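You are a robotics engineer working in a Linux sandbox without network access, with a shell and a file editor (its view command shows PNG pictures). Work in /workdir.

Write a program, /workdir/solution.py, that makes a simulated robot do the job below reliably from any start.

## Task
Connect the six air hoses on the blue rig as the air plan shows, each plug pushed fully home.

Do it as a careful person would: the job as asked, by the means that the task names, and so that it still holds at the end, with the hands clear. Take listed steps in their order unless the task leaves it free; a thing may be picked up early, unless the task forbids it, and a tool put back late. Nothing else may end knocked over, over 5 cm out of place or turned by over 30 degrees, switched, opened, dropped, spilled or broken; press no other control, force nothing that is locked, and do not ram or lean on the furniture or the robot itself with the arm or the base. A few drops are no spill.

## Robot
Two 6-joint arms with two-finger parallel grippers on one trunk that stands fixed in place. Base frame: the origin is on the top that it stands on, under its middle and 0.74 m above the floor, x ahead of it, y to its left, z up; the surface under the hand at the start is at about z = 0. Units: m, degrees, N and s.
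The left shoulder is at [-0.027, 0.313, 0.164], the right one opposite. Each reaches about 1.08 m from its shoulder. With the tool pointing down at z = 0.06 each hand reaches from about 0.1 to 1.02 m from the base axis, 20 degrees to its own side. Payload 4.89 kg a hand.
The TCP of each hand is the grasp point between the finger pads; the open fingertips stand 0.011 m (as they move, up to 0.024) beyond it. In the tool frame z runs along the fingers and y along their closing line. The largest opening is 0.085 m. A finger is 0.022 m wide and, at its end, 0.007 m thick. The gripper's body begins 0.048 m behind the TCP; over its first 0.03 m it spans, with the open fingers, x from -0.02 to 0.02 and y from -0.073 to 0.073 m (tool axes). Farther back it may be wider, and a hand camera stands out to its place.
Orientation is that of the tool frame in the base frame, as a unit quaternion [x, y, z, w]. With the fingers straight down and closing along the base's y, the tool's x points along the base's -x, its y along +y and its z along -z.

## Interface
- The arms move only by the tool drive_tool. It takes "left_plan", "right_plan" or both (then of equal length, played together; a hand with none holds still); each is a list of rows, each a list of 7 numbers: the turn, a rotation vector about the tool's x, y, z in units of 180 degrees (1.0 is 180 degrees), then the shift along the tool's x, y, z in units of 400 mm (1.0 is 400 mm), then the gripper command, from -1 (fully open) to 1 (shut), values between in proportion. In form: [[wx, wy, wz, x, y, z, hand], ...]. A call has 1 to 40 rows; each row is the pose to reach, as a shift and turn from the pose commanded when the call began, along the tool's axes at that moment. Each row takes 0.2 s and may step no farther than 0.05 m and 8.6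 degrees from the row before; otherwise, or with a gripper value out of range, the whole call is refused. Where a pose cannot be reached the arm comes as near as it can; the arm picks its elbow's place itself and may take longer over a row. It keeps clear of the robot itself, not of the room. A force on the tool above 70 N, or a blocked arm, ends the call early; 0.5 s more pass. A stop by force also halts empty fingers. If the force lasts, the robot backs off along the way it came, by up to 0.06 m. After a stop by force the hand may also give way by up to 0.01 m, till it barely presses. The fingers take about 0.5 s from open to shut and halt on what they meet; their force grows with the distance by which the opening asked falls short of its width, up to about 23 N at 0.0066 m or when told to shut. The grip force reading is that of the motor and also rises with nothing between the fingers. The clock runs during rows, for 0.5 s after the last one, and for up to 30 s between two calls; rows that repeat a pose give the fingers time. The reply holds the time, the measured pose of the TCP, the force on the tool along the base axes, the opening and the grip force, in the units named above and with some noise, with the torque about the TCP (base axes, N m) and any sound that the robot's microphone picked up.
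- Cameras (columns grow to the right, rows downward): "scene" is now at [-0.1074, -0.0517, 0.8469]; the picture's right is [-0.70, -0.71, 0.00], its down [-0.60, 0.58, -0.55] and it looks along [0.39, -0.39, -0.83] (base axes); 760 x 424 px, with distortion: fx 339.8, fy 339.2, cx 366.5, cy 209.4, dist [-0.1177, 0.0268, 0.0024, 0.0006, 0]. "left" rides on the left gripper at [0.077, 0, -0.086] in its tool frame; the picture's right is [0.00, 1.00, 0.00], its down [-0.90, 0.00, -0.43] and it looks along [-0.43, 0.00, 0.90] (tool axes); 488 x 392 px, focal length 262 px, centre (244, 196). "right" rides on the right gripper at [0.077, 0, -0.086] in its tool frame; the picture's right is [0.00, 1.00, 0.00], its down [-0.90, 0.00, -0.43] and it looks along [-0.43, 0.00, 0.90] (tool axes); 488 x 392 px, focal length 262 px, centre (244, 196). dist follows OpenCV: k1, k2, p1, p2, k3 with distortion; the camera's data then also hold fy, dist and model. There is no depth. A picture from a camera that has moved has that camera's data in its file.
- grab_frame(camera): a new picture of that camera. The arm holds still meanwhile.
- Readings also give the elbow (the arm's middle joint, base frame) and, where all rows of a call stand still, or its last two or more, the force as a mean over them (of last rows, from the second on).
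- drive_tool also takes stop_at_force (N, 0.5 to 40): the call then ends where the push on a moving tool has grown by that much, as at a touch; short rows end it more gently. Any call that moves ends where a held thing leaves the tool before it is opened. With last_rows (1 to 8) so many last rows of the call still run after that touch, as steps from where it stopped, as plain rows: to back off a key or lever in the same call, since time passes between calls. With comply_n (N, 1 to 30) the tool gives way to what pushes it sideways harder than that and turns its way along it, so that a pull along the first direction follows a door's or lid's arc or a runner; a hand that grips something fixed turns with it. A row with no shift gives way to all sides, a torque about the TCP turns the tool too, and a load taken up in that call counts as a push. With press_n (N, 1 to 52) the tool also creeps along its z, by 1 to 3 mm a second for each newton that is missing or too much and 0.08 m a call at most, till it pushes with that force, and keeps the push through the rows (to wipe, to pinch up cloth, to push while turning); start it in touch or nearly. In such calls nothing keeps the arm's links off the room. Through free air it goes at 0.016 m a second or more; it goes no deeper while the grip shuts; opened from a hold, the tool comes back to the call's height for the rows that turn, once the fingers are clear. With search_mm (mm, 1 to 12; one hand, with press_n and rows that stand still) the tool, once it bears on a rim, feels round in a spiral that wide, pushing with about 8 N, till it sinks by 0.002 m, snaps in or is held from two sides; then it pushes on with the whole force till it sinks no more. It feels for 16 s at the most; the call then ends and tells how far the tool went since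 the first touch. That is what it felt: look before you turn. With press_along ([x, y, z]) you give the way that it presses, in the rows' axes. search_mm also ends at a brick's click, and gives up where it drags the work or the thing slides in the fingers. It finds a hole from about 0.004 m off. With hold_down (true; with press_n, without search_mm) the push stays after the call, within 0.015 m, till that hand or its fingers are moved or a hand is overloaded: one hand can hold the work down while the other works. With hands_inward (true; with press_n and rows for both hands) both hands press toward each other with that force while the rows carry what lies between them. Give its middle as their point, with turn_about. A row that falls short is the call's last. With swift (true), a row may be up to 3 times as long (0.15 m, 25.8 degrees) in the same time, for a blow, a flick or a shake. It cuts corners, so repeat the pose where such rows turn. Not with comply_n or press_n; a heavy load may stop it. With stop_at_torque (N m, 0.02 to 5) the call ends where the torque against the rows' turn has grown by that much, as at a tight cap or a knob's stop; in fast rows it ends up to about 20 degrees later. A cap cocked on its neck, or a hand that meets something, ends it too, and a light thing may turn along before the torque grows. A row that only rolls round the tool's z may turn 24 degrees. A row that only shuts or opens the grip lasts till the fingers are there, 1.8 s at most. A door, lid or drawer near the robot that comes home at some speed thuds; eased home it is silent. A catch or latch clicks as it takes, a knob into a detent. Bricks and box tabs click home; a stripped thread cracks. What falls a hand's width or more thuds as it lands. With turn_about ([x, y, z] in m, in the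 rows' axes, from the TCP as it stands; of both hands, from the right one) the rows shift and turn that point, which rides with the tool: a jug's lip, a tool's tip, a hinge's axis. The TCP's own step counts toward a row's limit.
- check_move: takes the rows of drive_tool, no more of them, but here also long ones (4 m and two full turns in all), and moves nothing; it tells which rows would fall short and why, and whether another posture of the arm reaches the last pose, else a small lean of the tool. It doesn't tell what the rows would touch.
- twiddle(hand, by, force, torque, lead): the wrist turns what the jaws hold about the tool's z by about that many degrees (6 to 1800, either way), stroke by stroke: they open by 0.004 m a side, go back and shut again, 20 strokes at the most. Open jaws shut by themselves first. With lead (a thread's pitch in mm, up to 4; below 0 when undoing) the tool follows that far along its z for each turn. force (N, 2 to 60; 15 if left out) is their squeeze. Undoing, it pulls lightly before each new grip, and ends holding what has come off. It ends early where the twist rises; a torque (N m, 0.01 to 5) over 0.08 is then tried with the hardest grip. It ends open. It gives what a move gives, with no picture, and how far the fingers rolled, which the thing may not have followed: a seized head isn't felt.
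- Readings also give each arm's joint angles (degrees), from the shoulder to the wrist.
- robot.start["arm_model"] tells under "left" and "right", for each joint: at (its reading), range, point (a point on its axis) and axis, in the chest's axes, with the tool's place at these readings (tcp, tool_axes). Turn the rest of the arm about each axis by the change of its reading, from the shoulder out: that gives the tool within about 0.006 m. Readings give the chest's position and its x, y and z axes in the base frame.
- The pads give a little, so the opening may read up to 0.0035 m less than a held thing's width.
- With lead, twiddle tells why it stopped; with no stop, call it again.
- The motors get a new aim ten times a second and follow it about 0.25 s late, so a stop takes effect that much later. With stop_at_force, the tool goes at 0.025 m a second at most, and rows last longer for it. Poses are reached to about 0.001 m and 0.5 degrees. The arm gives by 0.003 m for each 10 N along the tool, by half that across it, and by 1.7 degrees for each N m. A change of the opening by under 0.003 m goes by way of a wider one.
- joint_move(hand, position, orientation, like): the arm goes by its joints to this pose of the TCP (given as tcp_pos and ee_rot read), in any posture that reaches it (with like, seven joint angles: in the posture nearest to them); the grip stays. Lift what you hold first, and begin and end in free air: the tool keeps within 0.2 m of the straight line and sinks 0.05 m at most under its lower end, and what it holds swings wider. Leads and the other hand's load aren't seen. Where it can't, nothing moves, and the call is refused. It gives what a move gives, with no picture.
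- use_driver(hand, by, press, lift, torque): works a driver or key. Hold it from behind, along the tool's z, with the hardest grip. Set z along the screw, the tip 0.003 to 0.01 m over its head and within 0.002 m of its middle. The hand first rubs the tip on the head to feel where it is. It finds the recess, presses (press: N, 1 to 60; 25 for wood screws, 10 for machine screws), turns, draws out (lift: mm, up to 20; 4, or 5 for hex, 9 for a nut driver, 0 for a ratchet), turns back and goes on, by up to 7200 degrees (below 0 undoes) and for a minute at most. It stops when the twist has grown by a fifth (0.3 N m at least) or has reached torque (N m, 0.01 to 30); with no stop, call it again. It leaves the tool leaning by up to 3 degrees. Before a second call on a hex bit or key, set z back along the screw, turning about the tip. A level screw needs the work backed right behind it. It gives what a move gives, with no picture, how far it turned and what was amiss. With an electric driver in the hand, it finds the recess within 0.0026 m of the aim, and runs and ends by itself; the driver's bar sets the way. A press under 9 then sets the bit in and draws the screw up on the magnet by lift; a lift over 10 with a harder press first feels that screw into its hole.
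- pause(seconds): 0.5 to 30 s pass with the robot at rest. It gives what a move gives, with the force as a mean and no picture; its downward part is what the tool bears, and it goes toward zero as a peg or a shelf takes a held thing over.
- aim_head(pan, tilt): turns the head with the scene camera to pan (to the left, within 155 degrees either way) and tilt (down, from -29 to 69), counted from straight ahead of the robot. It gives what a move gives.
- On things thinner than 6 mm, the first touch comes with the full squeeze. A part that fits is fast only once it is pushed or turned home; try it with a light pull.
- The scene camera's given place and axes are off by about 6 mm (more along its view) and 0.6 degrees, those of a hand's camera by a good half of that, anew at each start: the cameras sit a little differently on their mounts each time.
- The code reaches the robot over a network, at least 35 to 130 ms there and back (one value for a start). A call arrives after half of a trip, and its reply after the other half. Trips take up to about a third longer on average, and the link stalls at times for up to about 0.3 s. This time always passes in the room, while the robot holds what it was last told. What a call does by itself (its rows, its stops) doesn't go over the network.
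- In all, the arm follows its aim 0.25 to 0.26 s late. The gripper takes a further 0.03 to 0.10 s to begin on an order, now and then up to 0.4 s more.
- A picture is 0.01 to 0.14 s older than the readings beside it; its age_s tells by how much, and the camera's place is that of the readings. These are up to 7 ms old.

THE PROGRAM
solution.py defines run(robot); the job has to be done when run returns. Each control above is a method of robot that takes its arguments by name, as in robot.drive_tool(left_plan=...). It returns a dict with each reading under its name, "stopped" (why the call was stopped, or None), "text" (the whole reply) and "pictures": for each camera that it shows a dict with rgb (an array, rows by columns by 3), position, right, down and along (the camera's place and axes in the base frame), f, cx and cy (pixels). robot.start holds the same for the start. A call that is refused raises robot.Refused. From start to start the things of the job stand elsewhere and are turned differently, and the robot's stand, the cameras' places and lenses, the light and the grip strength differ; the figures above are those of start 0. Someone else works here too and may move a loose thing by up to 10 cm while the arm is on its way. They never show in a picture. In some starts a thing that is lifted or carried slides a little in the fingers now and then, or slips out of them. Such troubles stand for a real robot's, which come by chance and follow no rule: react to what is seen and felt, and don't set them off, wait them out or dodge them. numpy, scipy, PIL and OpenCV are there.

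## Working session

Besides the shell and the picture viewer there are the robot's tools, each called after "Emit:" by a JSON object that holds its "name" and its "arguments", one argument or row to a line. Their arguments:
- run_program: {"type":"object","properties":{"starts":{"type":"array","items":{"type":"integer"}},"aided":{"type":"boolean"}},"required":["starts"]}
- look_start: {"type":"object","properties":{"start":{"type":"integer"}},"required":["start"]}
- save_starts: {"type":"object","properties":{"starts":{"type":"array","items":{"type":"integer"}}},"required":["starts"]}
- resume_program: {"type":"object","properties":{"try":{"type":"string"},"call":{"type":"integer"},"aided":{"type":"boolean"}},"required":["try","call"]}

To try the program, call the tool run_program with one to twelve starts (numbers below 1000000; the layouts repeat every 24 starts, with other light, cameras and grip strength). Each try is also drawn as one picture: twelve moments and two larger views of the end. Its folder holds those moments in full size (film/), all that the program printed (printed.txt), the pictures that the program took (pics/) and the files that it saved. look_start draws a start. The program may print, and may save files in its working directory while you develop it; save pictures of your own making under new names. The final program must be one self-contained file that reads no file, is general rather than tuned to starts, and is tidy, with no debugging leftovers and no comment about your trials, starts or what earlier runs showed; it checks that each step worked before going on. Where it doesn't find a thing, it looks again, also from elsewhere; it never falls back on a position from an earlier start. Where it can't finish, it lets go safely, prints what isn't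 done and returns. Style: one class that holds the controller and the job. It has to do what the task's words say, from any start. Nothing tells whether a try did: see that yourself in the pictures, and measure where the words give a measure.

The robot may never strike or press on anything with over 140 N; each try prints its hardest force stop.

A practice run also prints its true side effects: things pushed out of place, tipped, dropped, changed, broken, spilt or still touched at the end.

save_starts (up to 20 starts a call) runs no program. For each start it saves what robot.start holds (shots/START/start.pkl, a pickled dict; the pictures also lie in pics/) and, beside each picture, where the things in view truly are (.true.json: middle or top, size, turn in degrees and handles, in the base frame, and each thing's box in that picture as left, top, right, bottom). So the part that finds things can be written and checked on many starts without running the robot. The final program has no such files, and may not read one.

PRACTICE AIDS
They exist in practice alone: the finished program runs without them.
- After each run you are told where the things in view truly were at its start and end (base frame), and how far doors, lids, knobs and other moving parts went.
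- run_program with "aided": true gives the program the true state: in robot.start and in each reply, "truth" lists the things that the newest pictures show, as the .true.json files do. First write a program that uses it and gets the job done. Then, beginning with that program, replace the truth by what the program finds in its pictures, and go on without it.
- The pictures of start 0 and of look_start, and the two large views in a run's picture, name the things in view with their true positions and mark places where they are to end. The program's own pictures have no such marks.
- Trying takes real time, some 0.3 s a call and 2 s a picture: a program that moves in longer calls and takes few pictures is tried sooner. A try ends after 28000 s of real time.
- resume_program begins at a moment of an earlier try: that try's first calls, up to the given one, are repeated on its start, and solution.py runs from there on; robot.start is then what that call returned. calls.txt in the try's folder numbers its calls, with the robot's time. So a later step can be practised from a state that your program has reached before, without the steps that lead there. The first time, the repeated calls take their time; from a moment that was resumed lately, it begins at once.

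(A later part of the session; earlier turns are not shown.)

```bash
cd /workdir && cat src/*.py | diff - solution.py && echo same && sed -n 95,150p src/e_job.py && cat dev/un.py && ls
```

```text
same
        def cost(back, _):
            return preferred(back) + sum(3 * ramp(np.abs(back @ unit(view.pos - targets.mean(0))), 0.65, 0.95)
                                         for view in views)

        for _ in range(count - len(views)):
            view = self.look_at(hand, targets, (0.2, 0.25, 0.32), elevations, cost, room=0.02)
            if view is None:
                break
            views = views + [view]
        if not views:
            raise Failed("no place to look from")
        return views

    def search_round(self, colour, place, least):
        """Looks for a hose from all sides of a place, and says whether it was found."""
        ring = place + 0.14 * heading(np.arange(0, 360, 30)) + 0.04 * UP
        views = self.views_round(self.nearest_hand(place), ring, (0.36, 0.44), (45, 60, 85), 4)
        self.overview = self.overview[-16:] + views
        return bool(views) and self.find_hose(colour, views, place, (0.33, 0.27), least)

    def search_table(self, colour):
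        """Looks for a hose on the rig and then all along the table, till it shows plainly; else takes the likeliest find."""
        def merit(hose):
            return hose.plugs[0].score - self.doubted(hose.plugs[0])

        finds = []
        for y in np.r_[np.arange(self.rig[1], 0.55, 0.35), self.rig[1] - 0.3]:
            if self.search_round(colour, np.array([self.rig[0], y, 0]), 0.3):
                finds.append(self.lying[colour])
                if merit(finds[-1]) > 0.6:
                    break
        if not finds:
            raise Failed("the %s hose was not found" % colour)
        self.lying[colour] = max(finds, key=merit)

    def sight_lying(self, colour):
        """Picks the hand for a hose on the table and takes a close look with it."""
        if colour in self.fallen:
            self.search_round(colour, self.fallen.pop(colour), 0.4)
        if colour not in self.lying:
            self.find_hoses()
        if colour not in self.lying or self.doubted(self.lying[colour].plugs[0]):
            self.search_table(colour)
        hose, option = self.lying[colour], self.choose_pick(HANDS, colour, self.overview)
        hand, aim = (option.hand, option.plug) if option else (self.working, hose.plugs[0])
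        targets = np.vstack([aim.middle] + [plug.middle for plug in hose.plugs] + [hose.outline[::len(hose.outline) // 3]])
        self.use(hand, FULL_GAP)
        views = self.close_views(hand, targets, lambda back: 1.5 * np.abs(back @ aim.along) - back[:, 2], (45, 60, 75, 88), [])
        while not self.find_hose(colour, views, hose.plugs[0].middle, (0.15, 0.15), 0.45):
            if len(views) > 2 or hose.plugs[0].middle[2] < 0.012:
                self.mistaken.append((colour, hose.plugs[0].middle))
                raise Failed("the %s hose is not where it was" % colour)
            views = views + self.close_views(hand, targets[:2], lambda back: -back[:, 2], (30, 45, 60, 88), [])
        return hand, views

    def pinned(self, plug, views):
# plug heights in the last pictures of an unaided run; writes crops of all twelve ports
exec(open('/workdir/dev/d.py').read())
import json
def view(j,f):
    p=json.load(open(f[:-4]+'.json')); p['rgb']=cv2.imread(f)[...,::-1].copy(); cam=f[:-4].split('_')[-1]
    u,_,vt=np.linalg.svd(np.array([p['right'],p['down'],p['along']],float))
    v=SimpleNamespace(camera=cam,rgb=p['rgb'],given=(np.array(p['position'],float),u@vt),lens=np.array([[p['f'],0,p['cx']-.5],[0,p['f'],p['cy']-.5],[0,0,1]]),dist=np.zeros(5),maps={},n=int(f.split('/')[-1].split('_')[0]))
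    j.place(v,j.mount[cam]); v.clear=np.ones(v.rgb.shape[:2],np.float32); v.clear[240:,:170]=0; v.clear[240:,318:]=0; v.to_robot=v.clear*2; j.note_range(v); return v

def num(f): return int(f.split('/')[-1].split('_')[0])
def unaided(run,s):
    """a job calibrated from the pictures of a run, and a function that gives its views by picture number"""
    j=job(s); j.find_rig()
    fs=sorted([f for f in glob.glob(f'runs/{run:03d}_start{s}/pics/*.png') if 'scene' not in f and num(f)>0],key=num)
    for hand in HANDS[::-1]:
        cal=iter([f for f in fs if hand in f.split('/')[-1]][:7])
        j.look_at=lambda *a,**k: view(j,next(cal))
        j.calibrate(hand)
    del j.look_at
    F={num(f):f for f in fs}
    return j,F,lambda n: view(j,F[n])
b.sh
dev
lb.sh
lf.sh
lg.sh
pics
runs
shots
sm.sh
solution.py
src
start0
tmp
```

```bash
cd /workdir && grep -n "def doubted" -A8 src/*.py && grep -n "def find_hose\b" -A45 src/*.py | cut -d- -f3- | head -80 && grep -n "def run" -A50 src/e_job.py | cut -d- -f2- | head -120
```

```text
src/e_job.py:50:    def doubted(self, plug):
src/e_job.py-51-        """How much less a find counts for having been wrong before."""
src/e_job.py-52-        return 0.25 * sum(colour == plug.colour and np.linalg.norm(plug.middle - place) < 0.02 for colour, place in self.mistaken)
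src/e_job.py-53-
src/e_job.py-54-    def find_hose(self, colour, views, centre, size, least=0.4):
src/e_job.py-55-        """Finds a hose that lies loose, with its plugs and its line, and says whether it did."""
src/e_job.py-56-        plugs = self.find_plugs(colour, views, centre * LEVEL + SLEEVE[2] * UP, (*size, 0), True)
src/e_job.py-57-        if not plugs or plugs[0].score < 0.6:
src/e_job.py-58-            above = centre * LEVEL + 0.075 * UP
src/e_job.py:54:    def find_hose(self, colour, views, centre, size, least=0.4):
        """Finds a hose that lies loose, with its plugs and its line, and says whether it did."""
        plugs = self.find_plugs(colour, views, centre * LEVEL + SLEEVE[2] * UP, (*size, 0), True)
        if not plugs or plugs[0].score < 0.6:
            above = centre * LEVEL + 0.075 * UP
            ring = above + 0.1 * heading(np.arange(0, 360, 45))
            near = sorted(views, key=lambda view: -visible(view, ring).sum() / np.linalg.norm(view.pos - above))[:4]
            plugs += self.find_plugs(colour, near, above, (*np.minimum(size, 0.2), 0.068), False)
            plugs.sort(key=lambda plug: self.doubted(plug) + 0.1 * (plug.middle[2] > 0.012) - plug.score)
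        if not plugs or plugs[0].score < least:
            self.lying.pop(colour, None)
            return False
        plugs = plugs[:1] + [plug for plug in plugs[1:] if 0.011 < np.linalg.norm(plug.middle - plugs[0].middle) < 0.25][:1]
        self.note_lying(plugs, plugs[1] if plugs[1:] and plugs[1].score > 0.5 else None, views)
        return True

    def note_lying(self, plugs, twin, views):
        """Traces a hose from the first of its free plugs and records how it lies."""
        colour, line = plugs[0].colour, self.trace(plugs[0], twin, views)
        for plug in plugs:
            plug.inward = side_toward(plug.along, line.mean(0) - plug.shoulder, 0.015)
        ways = unit(np.gradient(line, axis=0))
        seen = self.hose_evidence(colour, views, line, ways)
        sure = np.minimum(maximum_filter1d(seen, 3, origin=1), maximum_filter1d(seen, 3, origin=-1)) > 0.45
        sure &= distances(line, np.array([plug.shoulder + CONE[0] * plug.along for plug in plugs])).min(-1) > 0.009
        outline = [point + way * shift for point, way in zip(line[sure], ways[sure]) for shift in (-0.003, 0, 0.003)]
        outline = np.array(outline + [plug.shoulder + t * plug.along for plug in plugs if plug.score > 0.5 or plug is plugs[0]
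                                      for t in np.r_[-0.021:-0.002:0.003, 0.004:0.03:0.003]])
        self.lying[colour] = SimpleNamespace(plugs=plugs, line=line, ways=ways, seen=minimum_filter1d(seen, 3), outline=outline)

    def find_hoses(self):
        """Surveys the table and the rig and finds all hoses that still lie there."""
        first, second = (1, -1) if self.working == "left" else (-1, 1)
        self.overview = self.survey(first) + self.survey(second)
        self.overview += self.views_round(self.working, np.array([self.port(name) for name in PORTS]), (0.36, 0.44), (60, 85), 2)
        for colour in PLAN:
            if colour not in self.seated.values():
                self.find_hose(colour, self.overview, self.rig + (-0.04, 0.04, 0), (0.36, 0.57))

    def close_views(self, hand, targets, preferred, elevations, views, count=2):
        """Adds pictures of a place, each from well apart of the others, till there are so many."""
        def cost(back, _):
            return preferred(back) + sum(3 * ramp(np.abs(back @ unit(view.pos - targets.mean(0))), 0.65, 0.95)
                                         for view in views)

        for _ in range(count - len(views)):
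696:    def run(self):
        try:
            self.prepare()
            self.connect_all()
        except (Failed, self.robot.Refused) as trouble:
            print("giving up: %s" % trouble)
        self.set_down()
        for hand in self.parking:
            self.park(hand)
        left = [colour for colour in PLAN if not self.connected(colour)]
        print("not connected: " + ", ".join(left) if left else "all six hoses are connected")


709:def run(robot):
    HoseJob(robot).run()
```

Emit:
{"name": "run_program", "arguments": {
  "starts": [60,61,62,63,64,65,66,67,68,69,70,71]
}}

```text
start 60: the program ran to its end; ended at 2260 s after 722 calls; force stops 0; side effects: none; picture: runs/049_start60/film.png
truly, at the start (base frame, m): blue air hose middle [0.199, -0.281, 0.005]; blue hose plug middle [0.09, -0.259, 0.007], turned -88.0 degrees; blue hose plug middle [0.095, -0.318, 0.007], turned -83.0 degrees; black air hose middle [0.072, 0.14, 0.013]; black hose plug middle [0.006, 0.132, 0.007], turned -109.0 degrees; black hose plug middle [-0.008, 0.088, 0.007], turned -108.0 degrees; green air hose middle [0.29, 0.396, 0.004]; green hose plug middle [0.196, 0.452, 0.007], turned -109.0 degrees; green hose plug middle [0.181, 0.408, 0.007], turned -109.0 degrees; yellow air hose middle [0.088, -0.261, 0.004]; yellow hose plug middle [-0.021, -0.272, 0.007], turned -72.0 degrees; orange air hose middle [0.313, -0.253, 0.005]; orange hose plug middle [0.218, -0.192, 0.007], turned -110.0 degrees; orange hose plug middle [0.2, -0.261, 0.013], turned -98.0 degrees; red air hose middle [0.288, 0.265, 0.009]; red hose plug middle [0.18, 0.276, 0.007], turned -83.0 degrees
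truly, at the end (base frame, m): blue air hose middle [0.182, 0.069, 0.155]; blue hose plug middle [0.115, 0.035, 0.045], turned 56.0 degrees; blue hose plug middle [0.273, 0.1, 0.071], turned 119.0 degrees; black air hose middle [0.205, 0.075, 0.091]; black hose plug middle [0.115, 0.089, 0.045], turned 134.0 degrees; black hose plug middle [0.273, 0.056, 0.071], turned -66.0 degrees; green air hose middle [0.244, 0.075, 0.127]; green hose plug middle [0.273, 0.012, 0.071], turned 171.0 degrees; yellow air hose middle [0.194, -0.062, 0.138]; yellow hose plug middle [0.115, -0.101, 0.045], turned 0.0 degrees; yellow hose plug middle [0.273, -0.032, 0.071], turned -20.0 degrees; orange air hose middle [0.217, -0.092, 0.163]; red air hose middle [0.197, -0.077, 0.153]; red hose plug middle [0.273, -0.12, 0.071], turned -154.0 degrees; red hose plug middle [0.115, -0.047, 0.045], turned 128.0 degrees
the yellow hose is no longer there; trying again
the black hose was missed; trying again
the offered black plug was not seen; trying again
the blue plug did not go in; trying again
no free way for the left arm; it stays where it is
the hose was held up on the way; trying again
no free way for the left arm; it stays where it is
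all six hoses are connected

start 61: the program ran to its end; ended at 5340 s after 1923 calls; force stops 0; side effects: none; picture: runs/049_start61/film.png
truly, at the start (base frame, m): blue air hose middle [0.34, -0.308, 0.004]; blue hose plug middle [0.237, -0.344, 0.007], turned -59.0 degrees; blue hose plug middle [0.261, -0.384, 0.007], turned -59.0 degrees; black air hose middle [0.191, 0.08, 0.011]; black hose plug middle [0.091, 0.105, 0.007], turned 67.0 degrees; black hose plug middle [0.085, 0.08, 0.009], turned 98.0 degrees; green air hose middle [0.137, 0.258, 0.004]; green hose plug middle [0.03, 0.239, 0.007], turned -93.0 degrees; yellow air hose middle [0.299, -0.456, 0.004]; yellow hose plug middle [0.189, -0.446, 0.007], turned -83.0 degrees; orange air hose middle [0.092, -0.149, 0.02]; orange hose plug middle [0.05, -0.141, 0.007], turned -59.0 degrees; orange hose plug middle [0.073, -0.18, 0.007], turned -59.0 degrees; red air hose middle [0.248, 0.192, 0.006]; red hose plug middle [0.151, 0.235, 0.013], turned 58.0 degrees; red hose plug middle [0.145, 0.212, 0.009], turned 86.0 degrees
truly, at the end (base frame, m): blue air hose middle [0.235, 0.018, 0.156]; blue hose plug middle [0.165, -0.015, 0.045], turned 58.0 degrees; blue hose plug middle [0.323, 0.05, 0.071], turned 72.0 degrees; black hose plug middle [0.524, -0.279, 0.007], turned -29.0 degrees; black hose plug middle [0.529, -0.295, 0.007], turned -42.0 degrees; green air hose middle [0.27, -0.006, 0.164]; green hose plug middle [0.242, 0.01, 0.055], turned -39.0 degrees; green hose plug middle [0.323, -0.038, 0.071], turned -41.0 degrees; yellow air hose middle [0.249, -0.144, 0.131]; yellow hose plug middle [0.165, -0.151, 0.045], turned 61.0 degrees; yellow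 hose plug middle [0.323, -0.082, 0.071], turned -16.0 degrees; orange air hose middle [0.286, -0.147, 0.148]; orange hose plug middle [0.323, -0.126, 0.071], turned -122.0 degrees; orange hose plug middle [0.242, -0.124, 0.057], turned 162.0 degrees; red air hose middle [0.22, -0.171, 0.118]; red hose plug middle [0.323, -0.17, 0.071], turned 66.0 degrees
the orange hose is no longer there; trying again
the orange hose was missed; trying again
the orange hose was missed; trying again
the orange hose was missed; trying again
the orange hose was missed; trying again
the offered red plug was not seen; trying again
no way to take the offered red plug; trying again
the offered black plug was not seen; trying again
the offered black plug was not seen; trying again
the black hose was missed; trying again
the black hose slipped from the left hand; trying again
the black hose was not found; trying again
the orange hose is no longer there; trying again
the orange hose was missed; trying again
the offered orange plug was not seen; trying again
the black hose was not found; trying again
the black hose was not found; trying again
the black hose was not found; trying again
the black hose was not found; trying again
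the black hose was not found; trying again
the black hose was not found; trying again
the black hose was not found; trying again
the black hose was not found; trying again
the black hose was not found; trying again
the black hose was not found; trying again
the black hose was not found; trying again
the black hose was not found; trying again
the black hose was not found; trying again
the black hose was not found; trying again
the black hose was not found; trying again
not connected: black

start 62: the program ran to its end; ended at 3391 s after 898 calls; force stops 0; side effects: pressed on shelf with the arm or base; picture: runs/049_start62/film.png
truly, at the start (base frame, m): blue air hose middle [0.325, -0.753, 0.004]; blue hose plug middle [0.217, -0.731, 0.007], turned -89.0 degrees; blue hose plug middle [0.218, -0.777, 0.007], turned -89.0 degrees; black air hose middle [0.228, -0.31, 0.026]; black hose plug middle [0.18, -0.299, 0.007], turned -126.0 degrees; black hose plug middle [0.154, -0.338, 0.007], turned -125.0 degrees; green air hose middle [0.431, -0.018, 0.004]; green hose plug middle [0.322, -0.03, 0.007], turned -72.0 degrees; green hose plug middle [0.337, -0.073, 0.007], turned -72.0 degrees; yellow air hose middle [0.432, -0.892, 0.004]; yellow hose plug middle [0.354, -0.814, 0.007], turned -123.0 degrees; yellow hose plug middle [0.329, -0.852, 0.007], turned -123.0 degrees; orange air hose middle [0.225, -0.587, 0.007]; red air hose middle [0.447, -0.183, 0.004]; red hose plug middle [0.36, -0.145, 0.007], turned -121.0 degrees; red hose plug middle [0.336, -0.184, 0.007], turned -121.0 degrees
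truly, at the end (base frame, m): blue air hose middle [0.338, -0.409, 0.146]; blue hose plug middle [0.423, -0.35, 0.071], turned -176.0 degrees; blue hose plug middle [0.265, -0.415, 0.045], turned -134.0 degrees; black air hose middle [0.362, -0.399, 0.138]; black hose plug middle [0.423, -0.394, 0.071], turned 4.0 degrees; black hose plug middle [0.265, -0.361, 0.045], turned 97.0 degrees; green air hose middle [0.368, -0.437, 0.162]; green hose plug middle [0.342, -0.39, 0.056], turned 137.0 degrees; yellow air hose middle [0.335, -0.517, 0.156]; orange air hose middle [0.399, -0.473, 0.115]; orange hose plug middle [0.342, -0.524, 0.055], turned 46.0 degrees; red air hose middle [0.358, -0.491, 0.12]; red hose plug middle [0.423, -0.57, 0.071], turned -11.0 degrees; yellow cylinder middle [-0.27, -0.71, 0.407], turned 84.0 degrees; yellow cylinder middle [-0.38, -0.725, 0.407], turned 89.0 degrees
the offered green plug was not seen; trying again
no free way for the right arm; it stays where it is
the black hose was missed; trying again
the offered black plug was not seen; trying again
the offered black plug was not seen; trying again
the offered black plug was not seen; trying again
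the black hose was missed; trying again
the blue plug did not go in; trying again
no free way for the right arm; it stays where it is
the black hose is no longer there; trying again
the offered black plug was not seen; trying again
no free way for the right arm; it stays where it is
all six hoses are connected

start 63: the program ran to its end; ended at 3924 s after 1119 calls; force stops 0; side effects: none; picture: runs/049_start63/film.png
truly, at the start (base frame, m): blue air hose middle [0.444, -0.678, 0.004]; blue hose plug middle [0.352, -0.618, 0.007], turned -111.0 degrees; blue hose plug middle [0.336, -0.66, 0.007], turned -111.0 degrees; black air hose middle [0.453, -0.164, 0.004]; black hose plug middle [0.351, -0.127, 0.007], turned -98.0 degrees; black hose plug middle [0.344, -0.172, 0.007], turned -98.0 degrees; green air hose middle [0.422, 0.034, 0.004]; green hose plug middle [0.346, 0.113, 0.007], turned -124.0 degrees; green hose plug middle [0.32, 0.074, 0.007], turned -124.0 degrees; yellow air hose middle [0.321, -0.681, 0.004]; yellow hose plug middle [0.214, -0.663, 0.007], turned -61.0 degrees; yellow hose plug middle [0.237, -0.703, 0.007], turned -60.0 degrees; orange air hose middle [0.32, -0.555, 0.004]; orange hose plug middle [0.21, -0.555, 0.007], turned -78.0 degrees; orange hose plug middle [0.22, -0.6, 0.007], turned -78.0 degrees; red air hose middle [0.359, -0.071, 0.004]
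truly, at the end (base frame, m): blue air hose middle [0.333, -0.274, 0.142]; blue hose plug middle [0.423, -0.25, 0.073], turned 146.0 degrees; blue hose plug middle [0.265, -0.315, 0.045], turned -156.0 degrees; black air hose middle [0.345, -0.261, 0.155]; black hose plug middle [0.265, -0.261, 0.045], turned -40.0 degrees; black hose plug middle [0.423, -0.294, 0.071], turned 39.0 degrees; green air hose middle [0.379, -0.315, 0.168]; green hose plug middle [0.423, -0.338, 0.071], turned 168.0 degrees; green hose plug middle [0.342, -0.29, 0.055], turned 179.0 degrees; yellow air hose middle [0.343, -0.433, 0.13]; yellow hose plug middle [0.423, -0.382, 0.071], turned 162.0 degrees; yellow hose plug middle [0.265, -0.451, 0.045], turned 28.0 degrees; orange air hose middle [0.374, -0.45, 0.155]; orange hose plug middle [0.342, -0.424, 0.055], turned 20.0 degrees; orange hose plug middle [0.423, -0.426, 0.071], turned -3.0 degrees; red air hose middle [0.342, -0.433, 0.152]
the red plug did not go in; trying again
the hose was held up on the way; trying again
the hose was held up on the way; trying again
the offered black plug was not seen; trying again
the offered black plug was not seen; trying again
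the offered black plug was not seen; trying again
the black hose was missed; trying again
the black hose was missed; trying again
the offered black plug was not seen; trying again
the offered black plug was not seen; trying again
the offered black plug was not seen; trying again
the hose was held up on the way; trying again
the left hand was caught and has let go; trying again
the offered black plug was not seen; trying again
the offered black plug was not seen; trying again
the offered black plug was not seen; trying again
the offered black plug was not seen; trying again
the offered black plug was not seen; trying again
the black hose slipped from the right hand; trying again
the offered black plug was not seen; trying again
the offered black plug was not seen; trying again
the offered black plug was not seen; trying again
all six hoses are connected

start 64: the program ran to its end; ended at 1725 s after 526 calls; force stops 0; side effects: none; picture: runs/049_start64/film.png
truly, at the start (base frame, m): blue air hose middle [0.396, -0.291, 0.004]; blue hose plug middle [0.286, -0.286, 0.007], turned -81.0 degrees; blue hose plug middle [0.293, -0.331, 0.007], turned -81.0 degrees; black air hose middle [0.246, 0.207, 0.004]; black hose plug middle [0.136, 0.189, 0.007], turned -61.0 degrees; black hose plug middle [0.159, 0.149, 0.007], turned -61.0 degrees; green air hose middle [0.27, 0.361, 0.004]; yellow air hose middle [0.194, -0.311, 0.004]; yellow hose plug middle [0.093, -0.269, 0.007], turned -100.0 degrees; yellow hose plug middle [0.085, -0.314, 0.007], turned -100.0 degrees; orange air hose middle [0.218, -0.205, 0.004]; orange hose plug middle [0.121, -0.155, 0.007], turned -105.0 degrees; orange hose plug middle [0.109, -0.2, 0.007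], turned -105.0 degrees; red air hose middle [0.348, 0.263, 0.004]; red hose plug middle [0.248, 0.308, 0.007], turned -102.0 degrees; red hose plug middle [0.239, 0.263, 0.007], turned -102.0 degrees
truly, at the end (base frame, m): blue air hose middle [0.291, 0.061, 0.157]; blue hose plug middle [0.373, 0.1, 0.071], turned 172.0 degrees; blue hose plug middle [0.215, 0.035, 0.045], turned -162.0 degrees; black air hose middle [0.282, 0.075, 0.156]; black hose plug middle [0.373, 0.056, 0.071], turned -135.0 degrees; black hose plug middle [0.215, 0.089, 0.045], turned 151.0 degrees; green air hose middle [0.319, 0.031, 0.166]; green hose plug middle [0.292, 0.06, 0.055], turned 17.0 degrees; green hose plug middle [0.373, 0.012, 0.071], turned -128.0 degrees; yellow air hose middle [0.289, -0.07, 0.156]; yellow hose plug middle [0.373, -0.032, 0.071], turned -157.0 degrees; yellow hose plug middle [0.215, -0.101, 0.045], turned -136.0 degrees; orange air hose middle [0.312, -0.072, 0.166]; orange hose plug middle [0.292, -0.074, 0.055], turned 52.0 degrees; orange hose plug middle [0.373, -0.076, 0.071], turned -4.0 degrees; red air hose middle [0.299, -0.067, 0.154]
the offered black plug was not seen; trying again
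all six hoses are connected

start 65: the program ran to its end; ended at 1569 s after 501 calls; force stops 0; side effects: none; picture: runs/049_start65/film.png
truly, at the start (base frame, m): blue air hose middle [0.253, -0.77, 0.004]; blue hose plug middle [0.147, -0.741, 0.007], turned -93.0 degrees; blue hose plug middle [0.145, -0.786, 0.007], turned -94.0 degrees; black air hose middle [0.39, -0.358, 0.004]; black hose plug middle [0.285, -0.327, 0.007], turned -94.0 degrees; black hose plug middle [0.282, -0.373, 0.007], turned -94.0 degrees; green air hose middle [0.271, -0.201, 0.004]; green hose plug middle [0.163, -0.18, 0.007], turned -89.0 degrees; green hose plug middle [0.164, -0.226, 0.007], turned -89.0 degrees; yellow air hose middle [0.305, -0.918, 0.004]; yellow hose plug middle [0.217, -0.853, 0.007], turned -115.0 degrees; yellow hose plug middle [0.198, -0.895, 0.007], turned -115.0 degrees; orange air hose middle [0.224, -0.685, 0.007]; orange hose plug middle [0.132, -0.62, 0.007], turned -100.0 degrees; orange hose plug middle [0.124, -0.666, 0.007], turned -100.0 degrees; red air hose middle [0.288, -0.261, 0.004]
truly, at the end (base frame, m): blue air hose middle [0.337, -0.487, 0.156]; blue hose plug middle [0.423, -0.45, 0.071], turned 121.0 degrees; blue hose plug middle [0.265, -0.515, 0.045], turned -163.0 degrees; black air hose middle [0.334, -0.5, 0.148]; black hose plug middle [0.423, -0.494, 0.071], turned 137.0 degrees; black hose plug middle [0.265, -0.461, 0.045], turned -172.0 degrees; green air hose middle [0.365, -0.511, 0.157]; green hose plug middle [0.342, -0.49, 0.055], turned -39.0 degrees; green hose plug middle [0.423, -0.538, 0.071], turned -51.0 degrees; yellow air hose middle [0.338, -0.621, 0.156];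 yellow hose plug middle [0.266, -0.651, 0.045], turned 10.0 degrees; yellow hose plug middle [0.423, -0.582, 0.071], turned 17.0 degrees; orange air hose middle [0.37, -0.651, 0.153]; orange hose plug middle [0.423, -0.626, 0.071], turned -134.0 degrees; orange hose plug middle [0.342, -0.624, 0.055], turned -1.0 degrees; red air hose middle [0.342, -0.626, 0.157]
the hose was held up on the way; trying again
all six hoses are connected

start 66: the program ran to its end; ended at 1714 s after 544 calls; force stops 0; side effects: none; picture: runs/049_start66/film.png
truly, at the start (base frame, m): blue air hose middle [0.225, -0.517, 0.008]; blue hose plug middle [0.116, -0.528, 0.007], turned -69.0 degrees; blue hose plug middle [0.132, -0.572, 0.007], turned -69.0 degrees; black air hose middle [0.361, -0.175, 0.004]; black hose plug middle [0.256, -0.142, 0.007], turned -96.0 degrees; black hose plug middle [0.252, -0.188, 0.007], turned -96.0 degrees; green air hose middle [0.462, 0.165, 0.004]; green hose plug middle [0.363, 0.117, 0.007], turned -52.0 degrees; green hose plug middle [0.392, 0.08, 0.007], turned -52.0 degrees; yellow air hose middle [0.311, -0.734, 0.004]; yellow hose plug middle [0.202, -0.719, 0.007], turned -86.0 degrees; yellow hose plug middle [0.205, -0.764, 0.007], turned -86.0 degrees; orange air hose middle [0.436, -0.614, 0.004]; orange hose plug middle [0.346, -0.553, 0.007], turned -112.0 degrees; orange hose plug middle [0.328, -0.596, 0.007], turned -112.0 degrees; red air hose middle [0.332, -0.054, 0.004]
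truly, at the end (base frame, m): blue air hose middle [0.36, -0.308, 0.133]; blue hose plug middle [0.265, -0.315, 0.045], turned 18.0 degrees; blue hose plug middle [0.423, -0.25, 0.071], turned -3.0 degrees; black air hose middle [0.333, -0.289, 0.146]; black hose plug middle [0.423, -0.294, 0.071], turned 165.0 degrees; black hose plug middle [0.265, -0.261, 0.045], turned -135.0 degrees; green air hose middle [0.381, -0.291, 0.158]; green hose plug middle [0.423, -0.338, 0.071], turned 154.0 degrees; green hose plug middle [0.342, -0.29, 0.055], turned -160.0 degrees; yellow air hose middle [0.335, -0.417, 0.148]; yellow hose plug middle [0.265, -0.451, 0.045], turned 42.0 degrees; yellow hose plug middle [0.423, -0.382, 0.071], turned 18.0 degrees; orange air hose middle [0.367, -0.431, 0.166]; orange hose plug middle [0.342, -0.424, 0.055], turned -7.0 degrees; orange hose plug middle [0.423, -0.426, 0.071], turned -21.0 degrees; red air hose middle [0.345, -0.392, 0.136]
all six hoses are connected

start 67: the program ran to its end; ended at 1843 s after 590 calls; force stops 0; side effects: none; picture: runs/049_start67/film.png
truly, at the start (base frame, m): blue air hose middle [0.253, -0.579, 0.004]; blue hose plug middle [0.173, -0.5, 0.007], turned -104.0 degrees; blue hose plug middle [0.162, -0.545, 0.007], turned -104.0 degrees; black air hose middle [0.435, -0.144, 0.004]; black hose plug middle [0.328, -0.121, 0.007], turned -90.0 degrees; black hose plug middle [0.328, -0.167, 0.007], turned -90.0 degrees; green air hose middle [0.242, -0.046, 0.004]; green hose plug middle [0.138, -0.083, 0.007], turned -59.0 degrees; green hose plug middle [0.163, -0.122, 0.007], turned -58.0 degrees; yellow air hose middle [0.279, -0.709, 0.004]; yellow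 hose plug middle [0.174, -0.676, 0.007], turned -95.0 degrees; yellow hose plug middle [0.17, -0.722, 0.007], turned -95.0 degrees; orange air hose middle [0.414, -0.539, 0.004]; orange hose plug middle [0.304, -0.55, 0.007], turned -69.0 degrees; orange hose plug middle [0.321, -0.594, 0.008], turned -69.0 degrees; red air hose middle [0.373, -0.035, 0.005]
truly, at the end (base frame, m): blue air hose middle [0.331, -0.254, 0.138]; blue hose plug middle [0.265, -0.315, 0.045], turned 32.0 degrees; black air hose middle [0.353, -0.257, 0.15]; black hose plug middle [0.265, -0.261, 0.045], turned -161.0 degrees; black hose plug middle [0.423, -0.294, 0.071], turned 1.0 degrees; green air hose middle [0.372, -0.279, 0.154]; green hose plug middle [0.423, -0.338, 0.072], turned 160.0 degrees; green hose plug middle [0.342, -0.29, 0.055], turned -78.0 degrees; yellow air hose middle [0.344, -0.428, 0.155]; yellow hose plug middle [0.423, -0.382, 0.071], turned 5.0 degrees; orange air hose middle [0.378, -0.377, 0.145]; orange hose plug middle [0.342, -0.424, 0.055], turned 1.0 degrees; orange hose plug middle [0.423, -0.426, 0.071], turned 6.0 degrees; red air hose middle [0.355, -0.406, 0.143]; red hose plug middle [0.265, -0.397, 0.045], turned -88.0 degrees; red hose plug middle [0.423, -0.47, 0.071], turned -10.0 degrees
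the left hand was caught and has let go; trying again
all six hoses are connected

start 68: the program ran to its end; ended at 2052 s after 612 calls; force stops 0; side effects: none; picture: runs/049_start68/film.png
truly, at the start (base frame, m): blue air hose middle [0.368, -0.331, 0.004]; blue hose plug middle [0.259, -0.343, 0.007], turned -72.0 degrees; blue hose plug middle [0.274, -0.386, 0.007], turned -72.0 degrees; black air hose middle [0.171, 0.099, 0.004]; black hose plug middle [0.076, 0.127, 0.007], turned -110.0 degrees; black hose plug middle [0.06, 0.084, 0.007], turned -109.0 degrees; green air hose middle [0.161, 0.223, 0.004]; green hose plug middle [0.054, 0.246, 0.007], turned -89.0 degrees; green hose plug middle [0.054, 0.2, 0.007], turned -90.0 degrees; yellow air hose middle [0.317, -0.526, 0.004]; yellow hose plug middle [0.232, -0.457, 0.007], turned -117.0 degrees; orange air hose middle [0.226, -0.258, 0.004]; red air hose middle [0.264, 0.194, 0.005]; red hose plug middle [0.179, 0.273, 0.007], turned -119.0 degrees; red hose plug middle [0.149, 0.187, 0.007], turned -100.0 degrees; air plan middle [0.494, 0.015, 0.133], turned -92.0 degrees
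truly, at the end (base frame, m): blue air hose middle [0.236, 0.016, 0.156]; blue hose plug middle [0.165, -0.015, 0.045], turned 66.0 degrees; blue hose plug middle [0.323, 0.05, 0.071], turned 74.0 degrees; black air hose middle [0.254, 0.057, 0.116]; black hose plug middle [0.165, 0.039, 0.045], turned 152.0 degrees; black hose plug middle [0.323, 0.006, 0.071], turned -146.0 degrees; green air hose middle [0.319, 0.027, 0.112]; green hose plug middle [0.242, 0.01, 0.055], turned -97.0 degrees; green hose plug middle [0.323, -0.038, 0.071], turned -34.0 degrees; yellow air hose middle [0.242, -0.116, 0.143]; yellow hose plug middle [0.165, -0.151, 0.045], turned 105.0 degrees; yellow hose plug middle [0.323, -0.082, 0.071], turned -19.0 degrees; orange air hose middle [0.282, -0.081, 0.117]; orange hose plug middle [0.323, -0.126, 0.071], turned 24.0 degrees; red air hose middle [0.239, -0.131, 0.156]; red hose plug middle [0.323, -0.17, 0.071], turned 173.0 degrees
the orange plug did not go in; trying again
the hose was held up on the way; trying again
the green hose is not where it was; trying again
the green hose was missed; trying again
the green hose was missed; trying again
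all six hoses are connected

start 69: the program ran to its end; ended at 1740 s after 555 calls; force stops 0; side effects: none; picture: runs/049_start69/film.png
truly, at the start (base frame, m): blue air hose middle [0.235, -0.605, 0.005]; blue hose plug middle [0.128, -0.57, 0.007], turned -82.0 degrees; blue hose plug middle [0.135, -0.616, 0.007], turned -82.0 degrees; black air hose middle [0.444, -0.159, 0.006]; black hose plug middle [0.356, -0.131, 0.007], turned -112.0 degrees; black hose plug middle [0.339, -0.173, 0.007], turned -112.0 degrees; green air hose middle [0.453, 0.127, 0.004]; green hose plug middle [0.354, 0.08, 0.007], turned -53.0 degrees; green hose plug middle [0.382, 0.043, 0.007], turned -53.0 degrees; yellow air hose middle [0.281, -0.67, 0.004]; yellow hose plug middle [0.173, -0.686, 0.007], turned -69.0 degrees; yellow hose plug middle [0.189, -0.729, 0.007], turned -69.0 degrees; orange air hose middle [0.384, -0.537, 0.004]; orange hose plug middle [0.274, -0.542, 0.007], turned -73.0 degrees; orange hose plug middle [0.287, -0.584, 0.007], turned -75.0 degrees; red air hose middle [0.25, -0.064, 0.004]
truly, at the end (base frame, m): blue air hose middle [0.335, -0.264, 0.149]; blue hose plug middle [0.265, -0.315, 0.045], turned 51.0 degrees; blue hose plug middle [0.423, -0.25, 0.071], turned 153.0 degrees; black air hose middle [0.348, -0.255, 0.131]; black hose plug middle [0.265, -0.261, 0.045], turned 175.0 degrees; black hose plug middle [0.423, -0.294, 0.071], turned 17.0 degrees; green air hose middle [0.375, -0.313, 0.168]; green hose plug middle [0.342, -0.29, 0.055], turned 164.0 degrees; yellow air hose middle [0.341, -0.431, 0.152]; yellow hose plug middle [0.423, -0.382, 0.071], turned 8.0 degrees; orange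 air hose middle [0.369, -0.443, 0.164]; orange hose plug middle [0.342, -0.424, 0.055], turned 8.0 degrees; orange hose plug middle [0.423, -0.426, 0.071], turned -14.0 degrees; red air hose middle [0.354, -0.389, 0.131]; red hose plug middle [0.265, -0.397, 0.048], turned -64.0 degrees; red hose plug middle [0.423, -0.47, 0.071], turned -11.0 degrees
the orange hose was missed; trying again
no place to look from; trying again
no free way for the right arm; it stays where it is
all six hoses are connected

start 70: the program ran to its end; ended at 1765 s after 559 calls; force stops 0; side effects: none; picture: runs/049_start70/film.png
truly, at the start (base frame, m): blue air hose middle [0.253, -0.599, 0.004]; blue hose plug middle [0.173, -0.524, 0.007], turned -121.0 degrees; blue hose plug middle [0.149, -0.564, 0.007], turned -121.0 degrees; black air hose middle [0.236, -0.26, 0.035]; black hose plug middle [0.149, -0.212, 0.007], turned -106.0 degrees; black hose plug middle [0.136, -0.256, 0.007], turned -107.0 degrees; green air hose middle [0.236, -0.059, 0.004]; green hose plug middle [0.148, 0.005, 0.007], turned -114.0 degrees; green hose plug middle [0.129, -0.037, 0.007], turned -114.0 degrees; yellow air hose middle [0.42, -0.849, 0.004]; yellow hose plug middle [0.338, -0.776, 0.007], turned -120.0 degrees; yellow hose plug middle [0.315, -0.816, 0.007], turned -120.0 degrees; orange air hose middle [0.469, -0.599, 0.004]; orange hose plug middle [0.369, -0.554, 0.007], turned -102.0 degrees; orange hose plug middle [0.36, -0.599, 0.007], turned -103.0 degrees; red air hose middle [0.365, -0.135, 0.004]
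truly, at the end (base frame, m): blue air hose middle [0.346, -0.301, 0.153]; blue hose plug middle [0.423, -0.25, 0.071], turned -146.0 degrees; blue hose plug middle [0.265, -0.315, 0.045], turned 177.0 degrees; black air hose middle [0.338, -0.314, 0.134]; black hose plug middle [0.265, -0.261, 0.045], turned 21.0 degrees; black hose plug middle [0.423, -0.294, 0.071], turned -64.0 degrees; green air hose middle [0.389, -0.285, 0.148]; green hose plug middle [0.342, -0.29, 0.055], turned 8.0 degrees; green hose plug middle [0.423, -0.338, 0.071], turned 175.0 degrees; yellow air hose middle [0.339, -0.422, 0.156]; yellow hose plug middle [0.265, -0.451, 0.045], turned 40.0 degrees; orange air hose middle [0.371, -0.43, 0.168]; orange hose plug middle [0.342, -0.424, 0.055], turned 9.0 degrees; orange hose plug middle [0.423, -0.426, 0.071], turned 5.0 degrees; red air hose middle [0.359, -0.405, 0.14]; red hose plug middle [0.265, -0.397, 0.045], turned -95.0 degrees
all six hoses are connected

start 71: the program ran to its end; ended at 2574 s after 664 calls; force stops 0; side effects: ar red hose is still touched; picture: runs/049_start71/film.png
truly, at the start (base frame, m): blue air hose middle [0.393, -0.436, 0.006]; blue hose plug middle [0.294, -0.382, 0.007], turned -106.0 degrees; blue hose plug middle [0.282, -0.456, 0.013], turned -93.0 degrees; black air hose middle [0.316, 0.098, 0.004]; black hose plug middle [0.209, 0.127, 0.007], turned -93.0 degrees; black hose plug middle [0.209, 0.078, 0.009], turned -93.0 degrees; green air hose middle [0.372, 0.32, 0.004]; green hose plug middle [0.266, 0.349, 0.007], turned -93.0 degrees; green hose plug middle [0.264, 0.303, 0.007], turned -93.0 degrees; yellow air hose middle [0.294, -0.487, 0.004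]; yellow hose plug middle [0.194, -0.529, 0.007], turned -55.0 degrees; yellow hose plug middle [0.216, -0.566, 0.007], turned -57.0 degrees; red air hose middle [0.131, 0.107, 0.004]; red hose plug middle [0.038, 0.166, 0.007], turned -110.0 degrees; red hose plug middle [0.023, 0.123, 0.007], turned -111.0 degrees; air plan middle [0.496, -0.17, 0.133], turned -85.0 degrees
truly, at the end (base frame, m): blue air hose middle [0.238, -0.024, 0.154]; blue hose plug middle [0.165, -0.065, 0.045], turned -79.0 degrees; blue hose plug middle [0.323, 0.0, 0.071], turned -4.0 degrees; black air hose middle [0.248, -0.032, 0.147]; black hose plug middle [0.323, -0.044, 0.071], turned 155.0 degrees; black hose plug middle [0.165, -0.011, 0.045], turned 134.0 degrees; green air hose middle [0.278, -0.063, 0.169]; green hose plug middle [0.323, -0.088, 0.071], turned 163.0 degrees; green hose plug middle [0.242, -0.04, 0.055], turned 137.0 degrees; yellow air hose middle [0.238, -0.167, 0.156]; yellow hose plug middle [0.323, -0.132, 0.071], turned -148.0 degrees; yellow hose plug middle [0.165, -0.201, 0.045], turned -177.0 degrees; orange air hose middle [0.291, -0.17, 0.168]; orange hose plug middle [0.242, -0.174, 0.055], turned -84.0 degrees; orange hose plug middle [0.323, -0.176, 0.071], turned -6.0 degrees; red air hose middle [0.228, -0.217, 0.136]
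the orange hose slipped from the right hand; trying again
the orange hose was missed; trying again
the yellow hose was missed; trying again
the hose was held up on the way; trying again
all six hoses are connected
```

```bash
cd /workdir && python3 dev/ver2.py 49 62 63 69 71 2>&1 | tail -20; ls runs/049_start62; tail -15 runs/049_start71/calls.txt | cut -c1-250; nproc
```

```text
62 ora:0.9(0.3) ora:3.2(0.4) yel:0.9(0.4) yel:2.3(0.8) red:0.1(0.5) red:1.6(0.4) gre:0.6(0.3) gre:2.2(0.6) bla:-2.2(0.5) bla:-2.3(0.5) blu:-1.5(0.7) blu:-0.0(0.5)
63 ora:0.7(0.7) ora:1.3(0.7) yel:1.4(0.7) yel:3.3(0.4) red:0.3(0.3) red:2.6(0.4) gre:1.2(0.7) gre:1.6(0.7) bla:-0.6(0.7) bla:-1.1(0.8) blu:0.9(0.6) blu:0.2(0.4)
69 ora:1.2(0.5) ora:1.6(0.7) yel:1.7(0.5) yel:0.9(0.6) red:-0.5(0.5) red:3.7(0.6) gre:1.2(0.5) gre:0.9(0.9) bla:-1.2(0.5) bla:-0.8(0.8) blu:-1.0(0.9) blu:-0.2(0.6)
71 ora:3.5(0.5) ora:1.8(0.7) yel:1.6(0.8) yel:2.0(0.8) red:0.2(0.5) red:1.5(0.4) gre:1.2(0.6) gre:1.4(0.6) bla:-3.0(0.6) bla:-2.4(0.8) blu:-1.0(0.6) blu:-0.6(0.6)
calls.txt
film
film.png
pics
printed.txt
solution.py
650 2520.2 s drive_tool
651 2521.3 s drive_tool
652 2522.9 s drive_tool
653 2528.8 s drive_tool
654 2537.5 s drive_tool
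655 2539.0 s drive_tool
656 2539.1 s grab_frame
657 2546.3 s drive_tool
658 2546.3 s grab_frame
659 2552.8 s drive_tool
660 2552.8 s grab_frame
661 2561.5 s drive_tool
662 2563.4 s drive_tool
663 2563.5 s grab_frame
664 2573.5 s drive_tool
2
```

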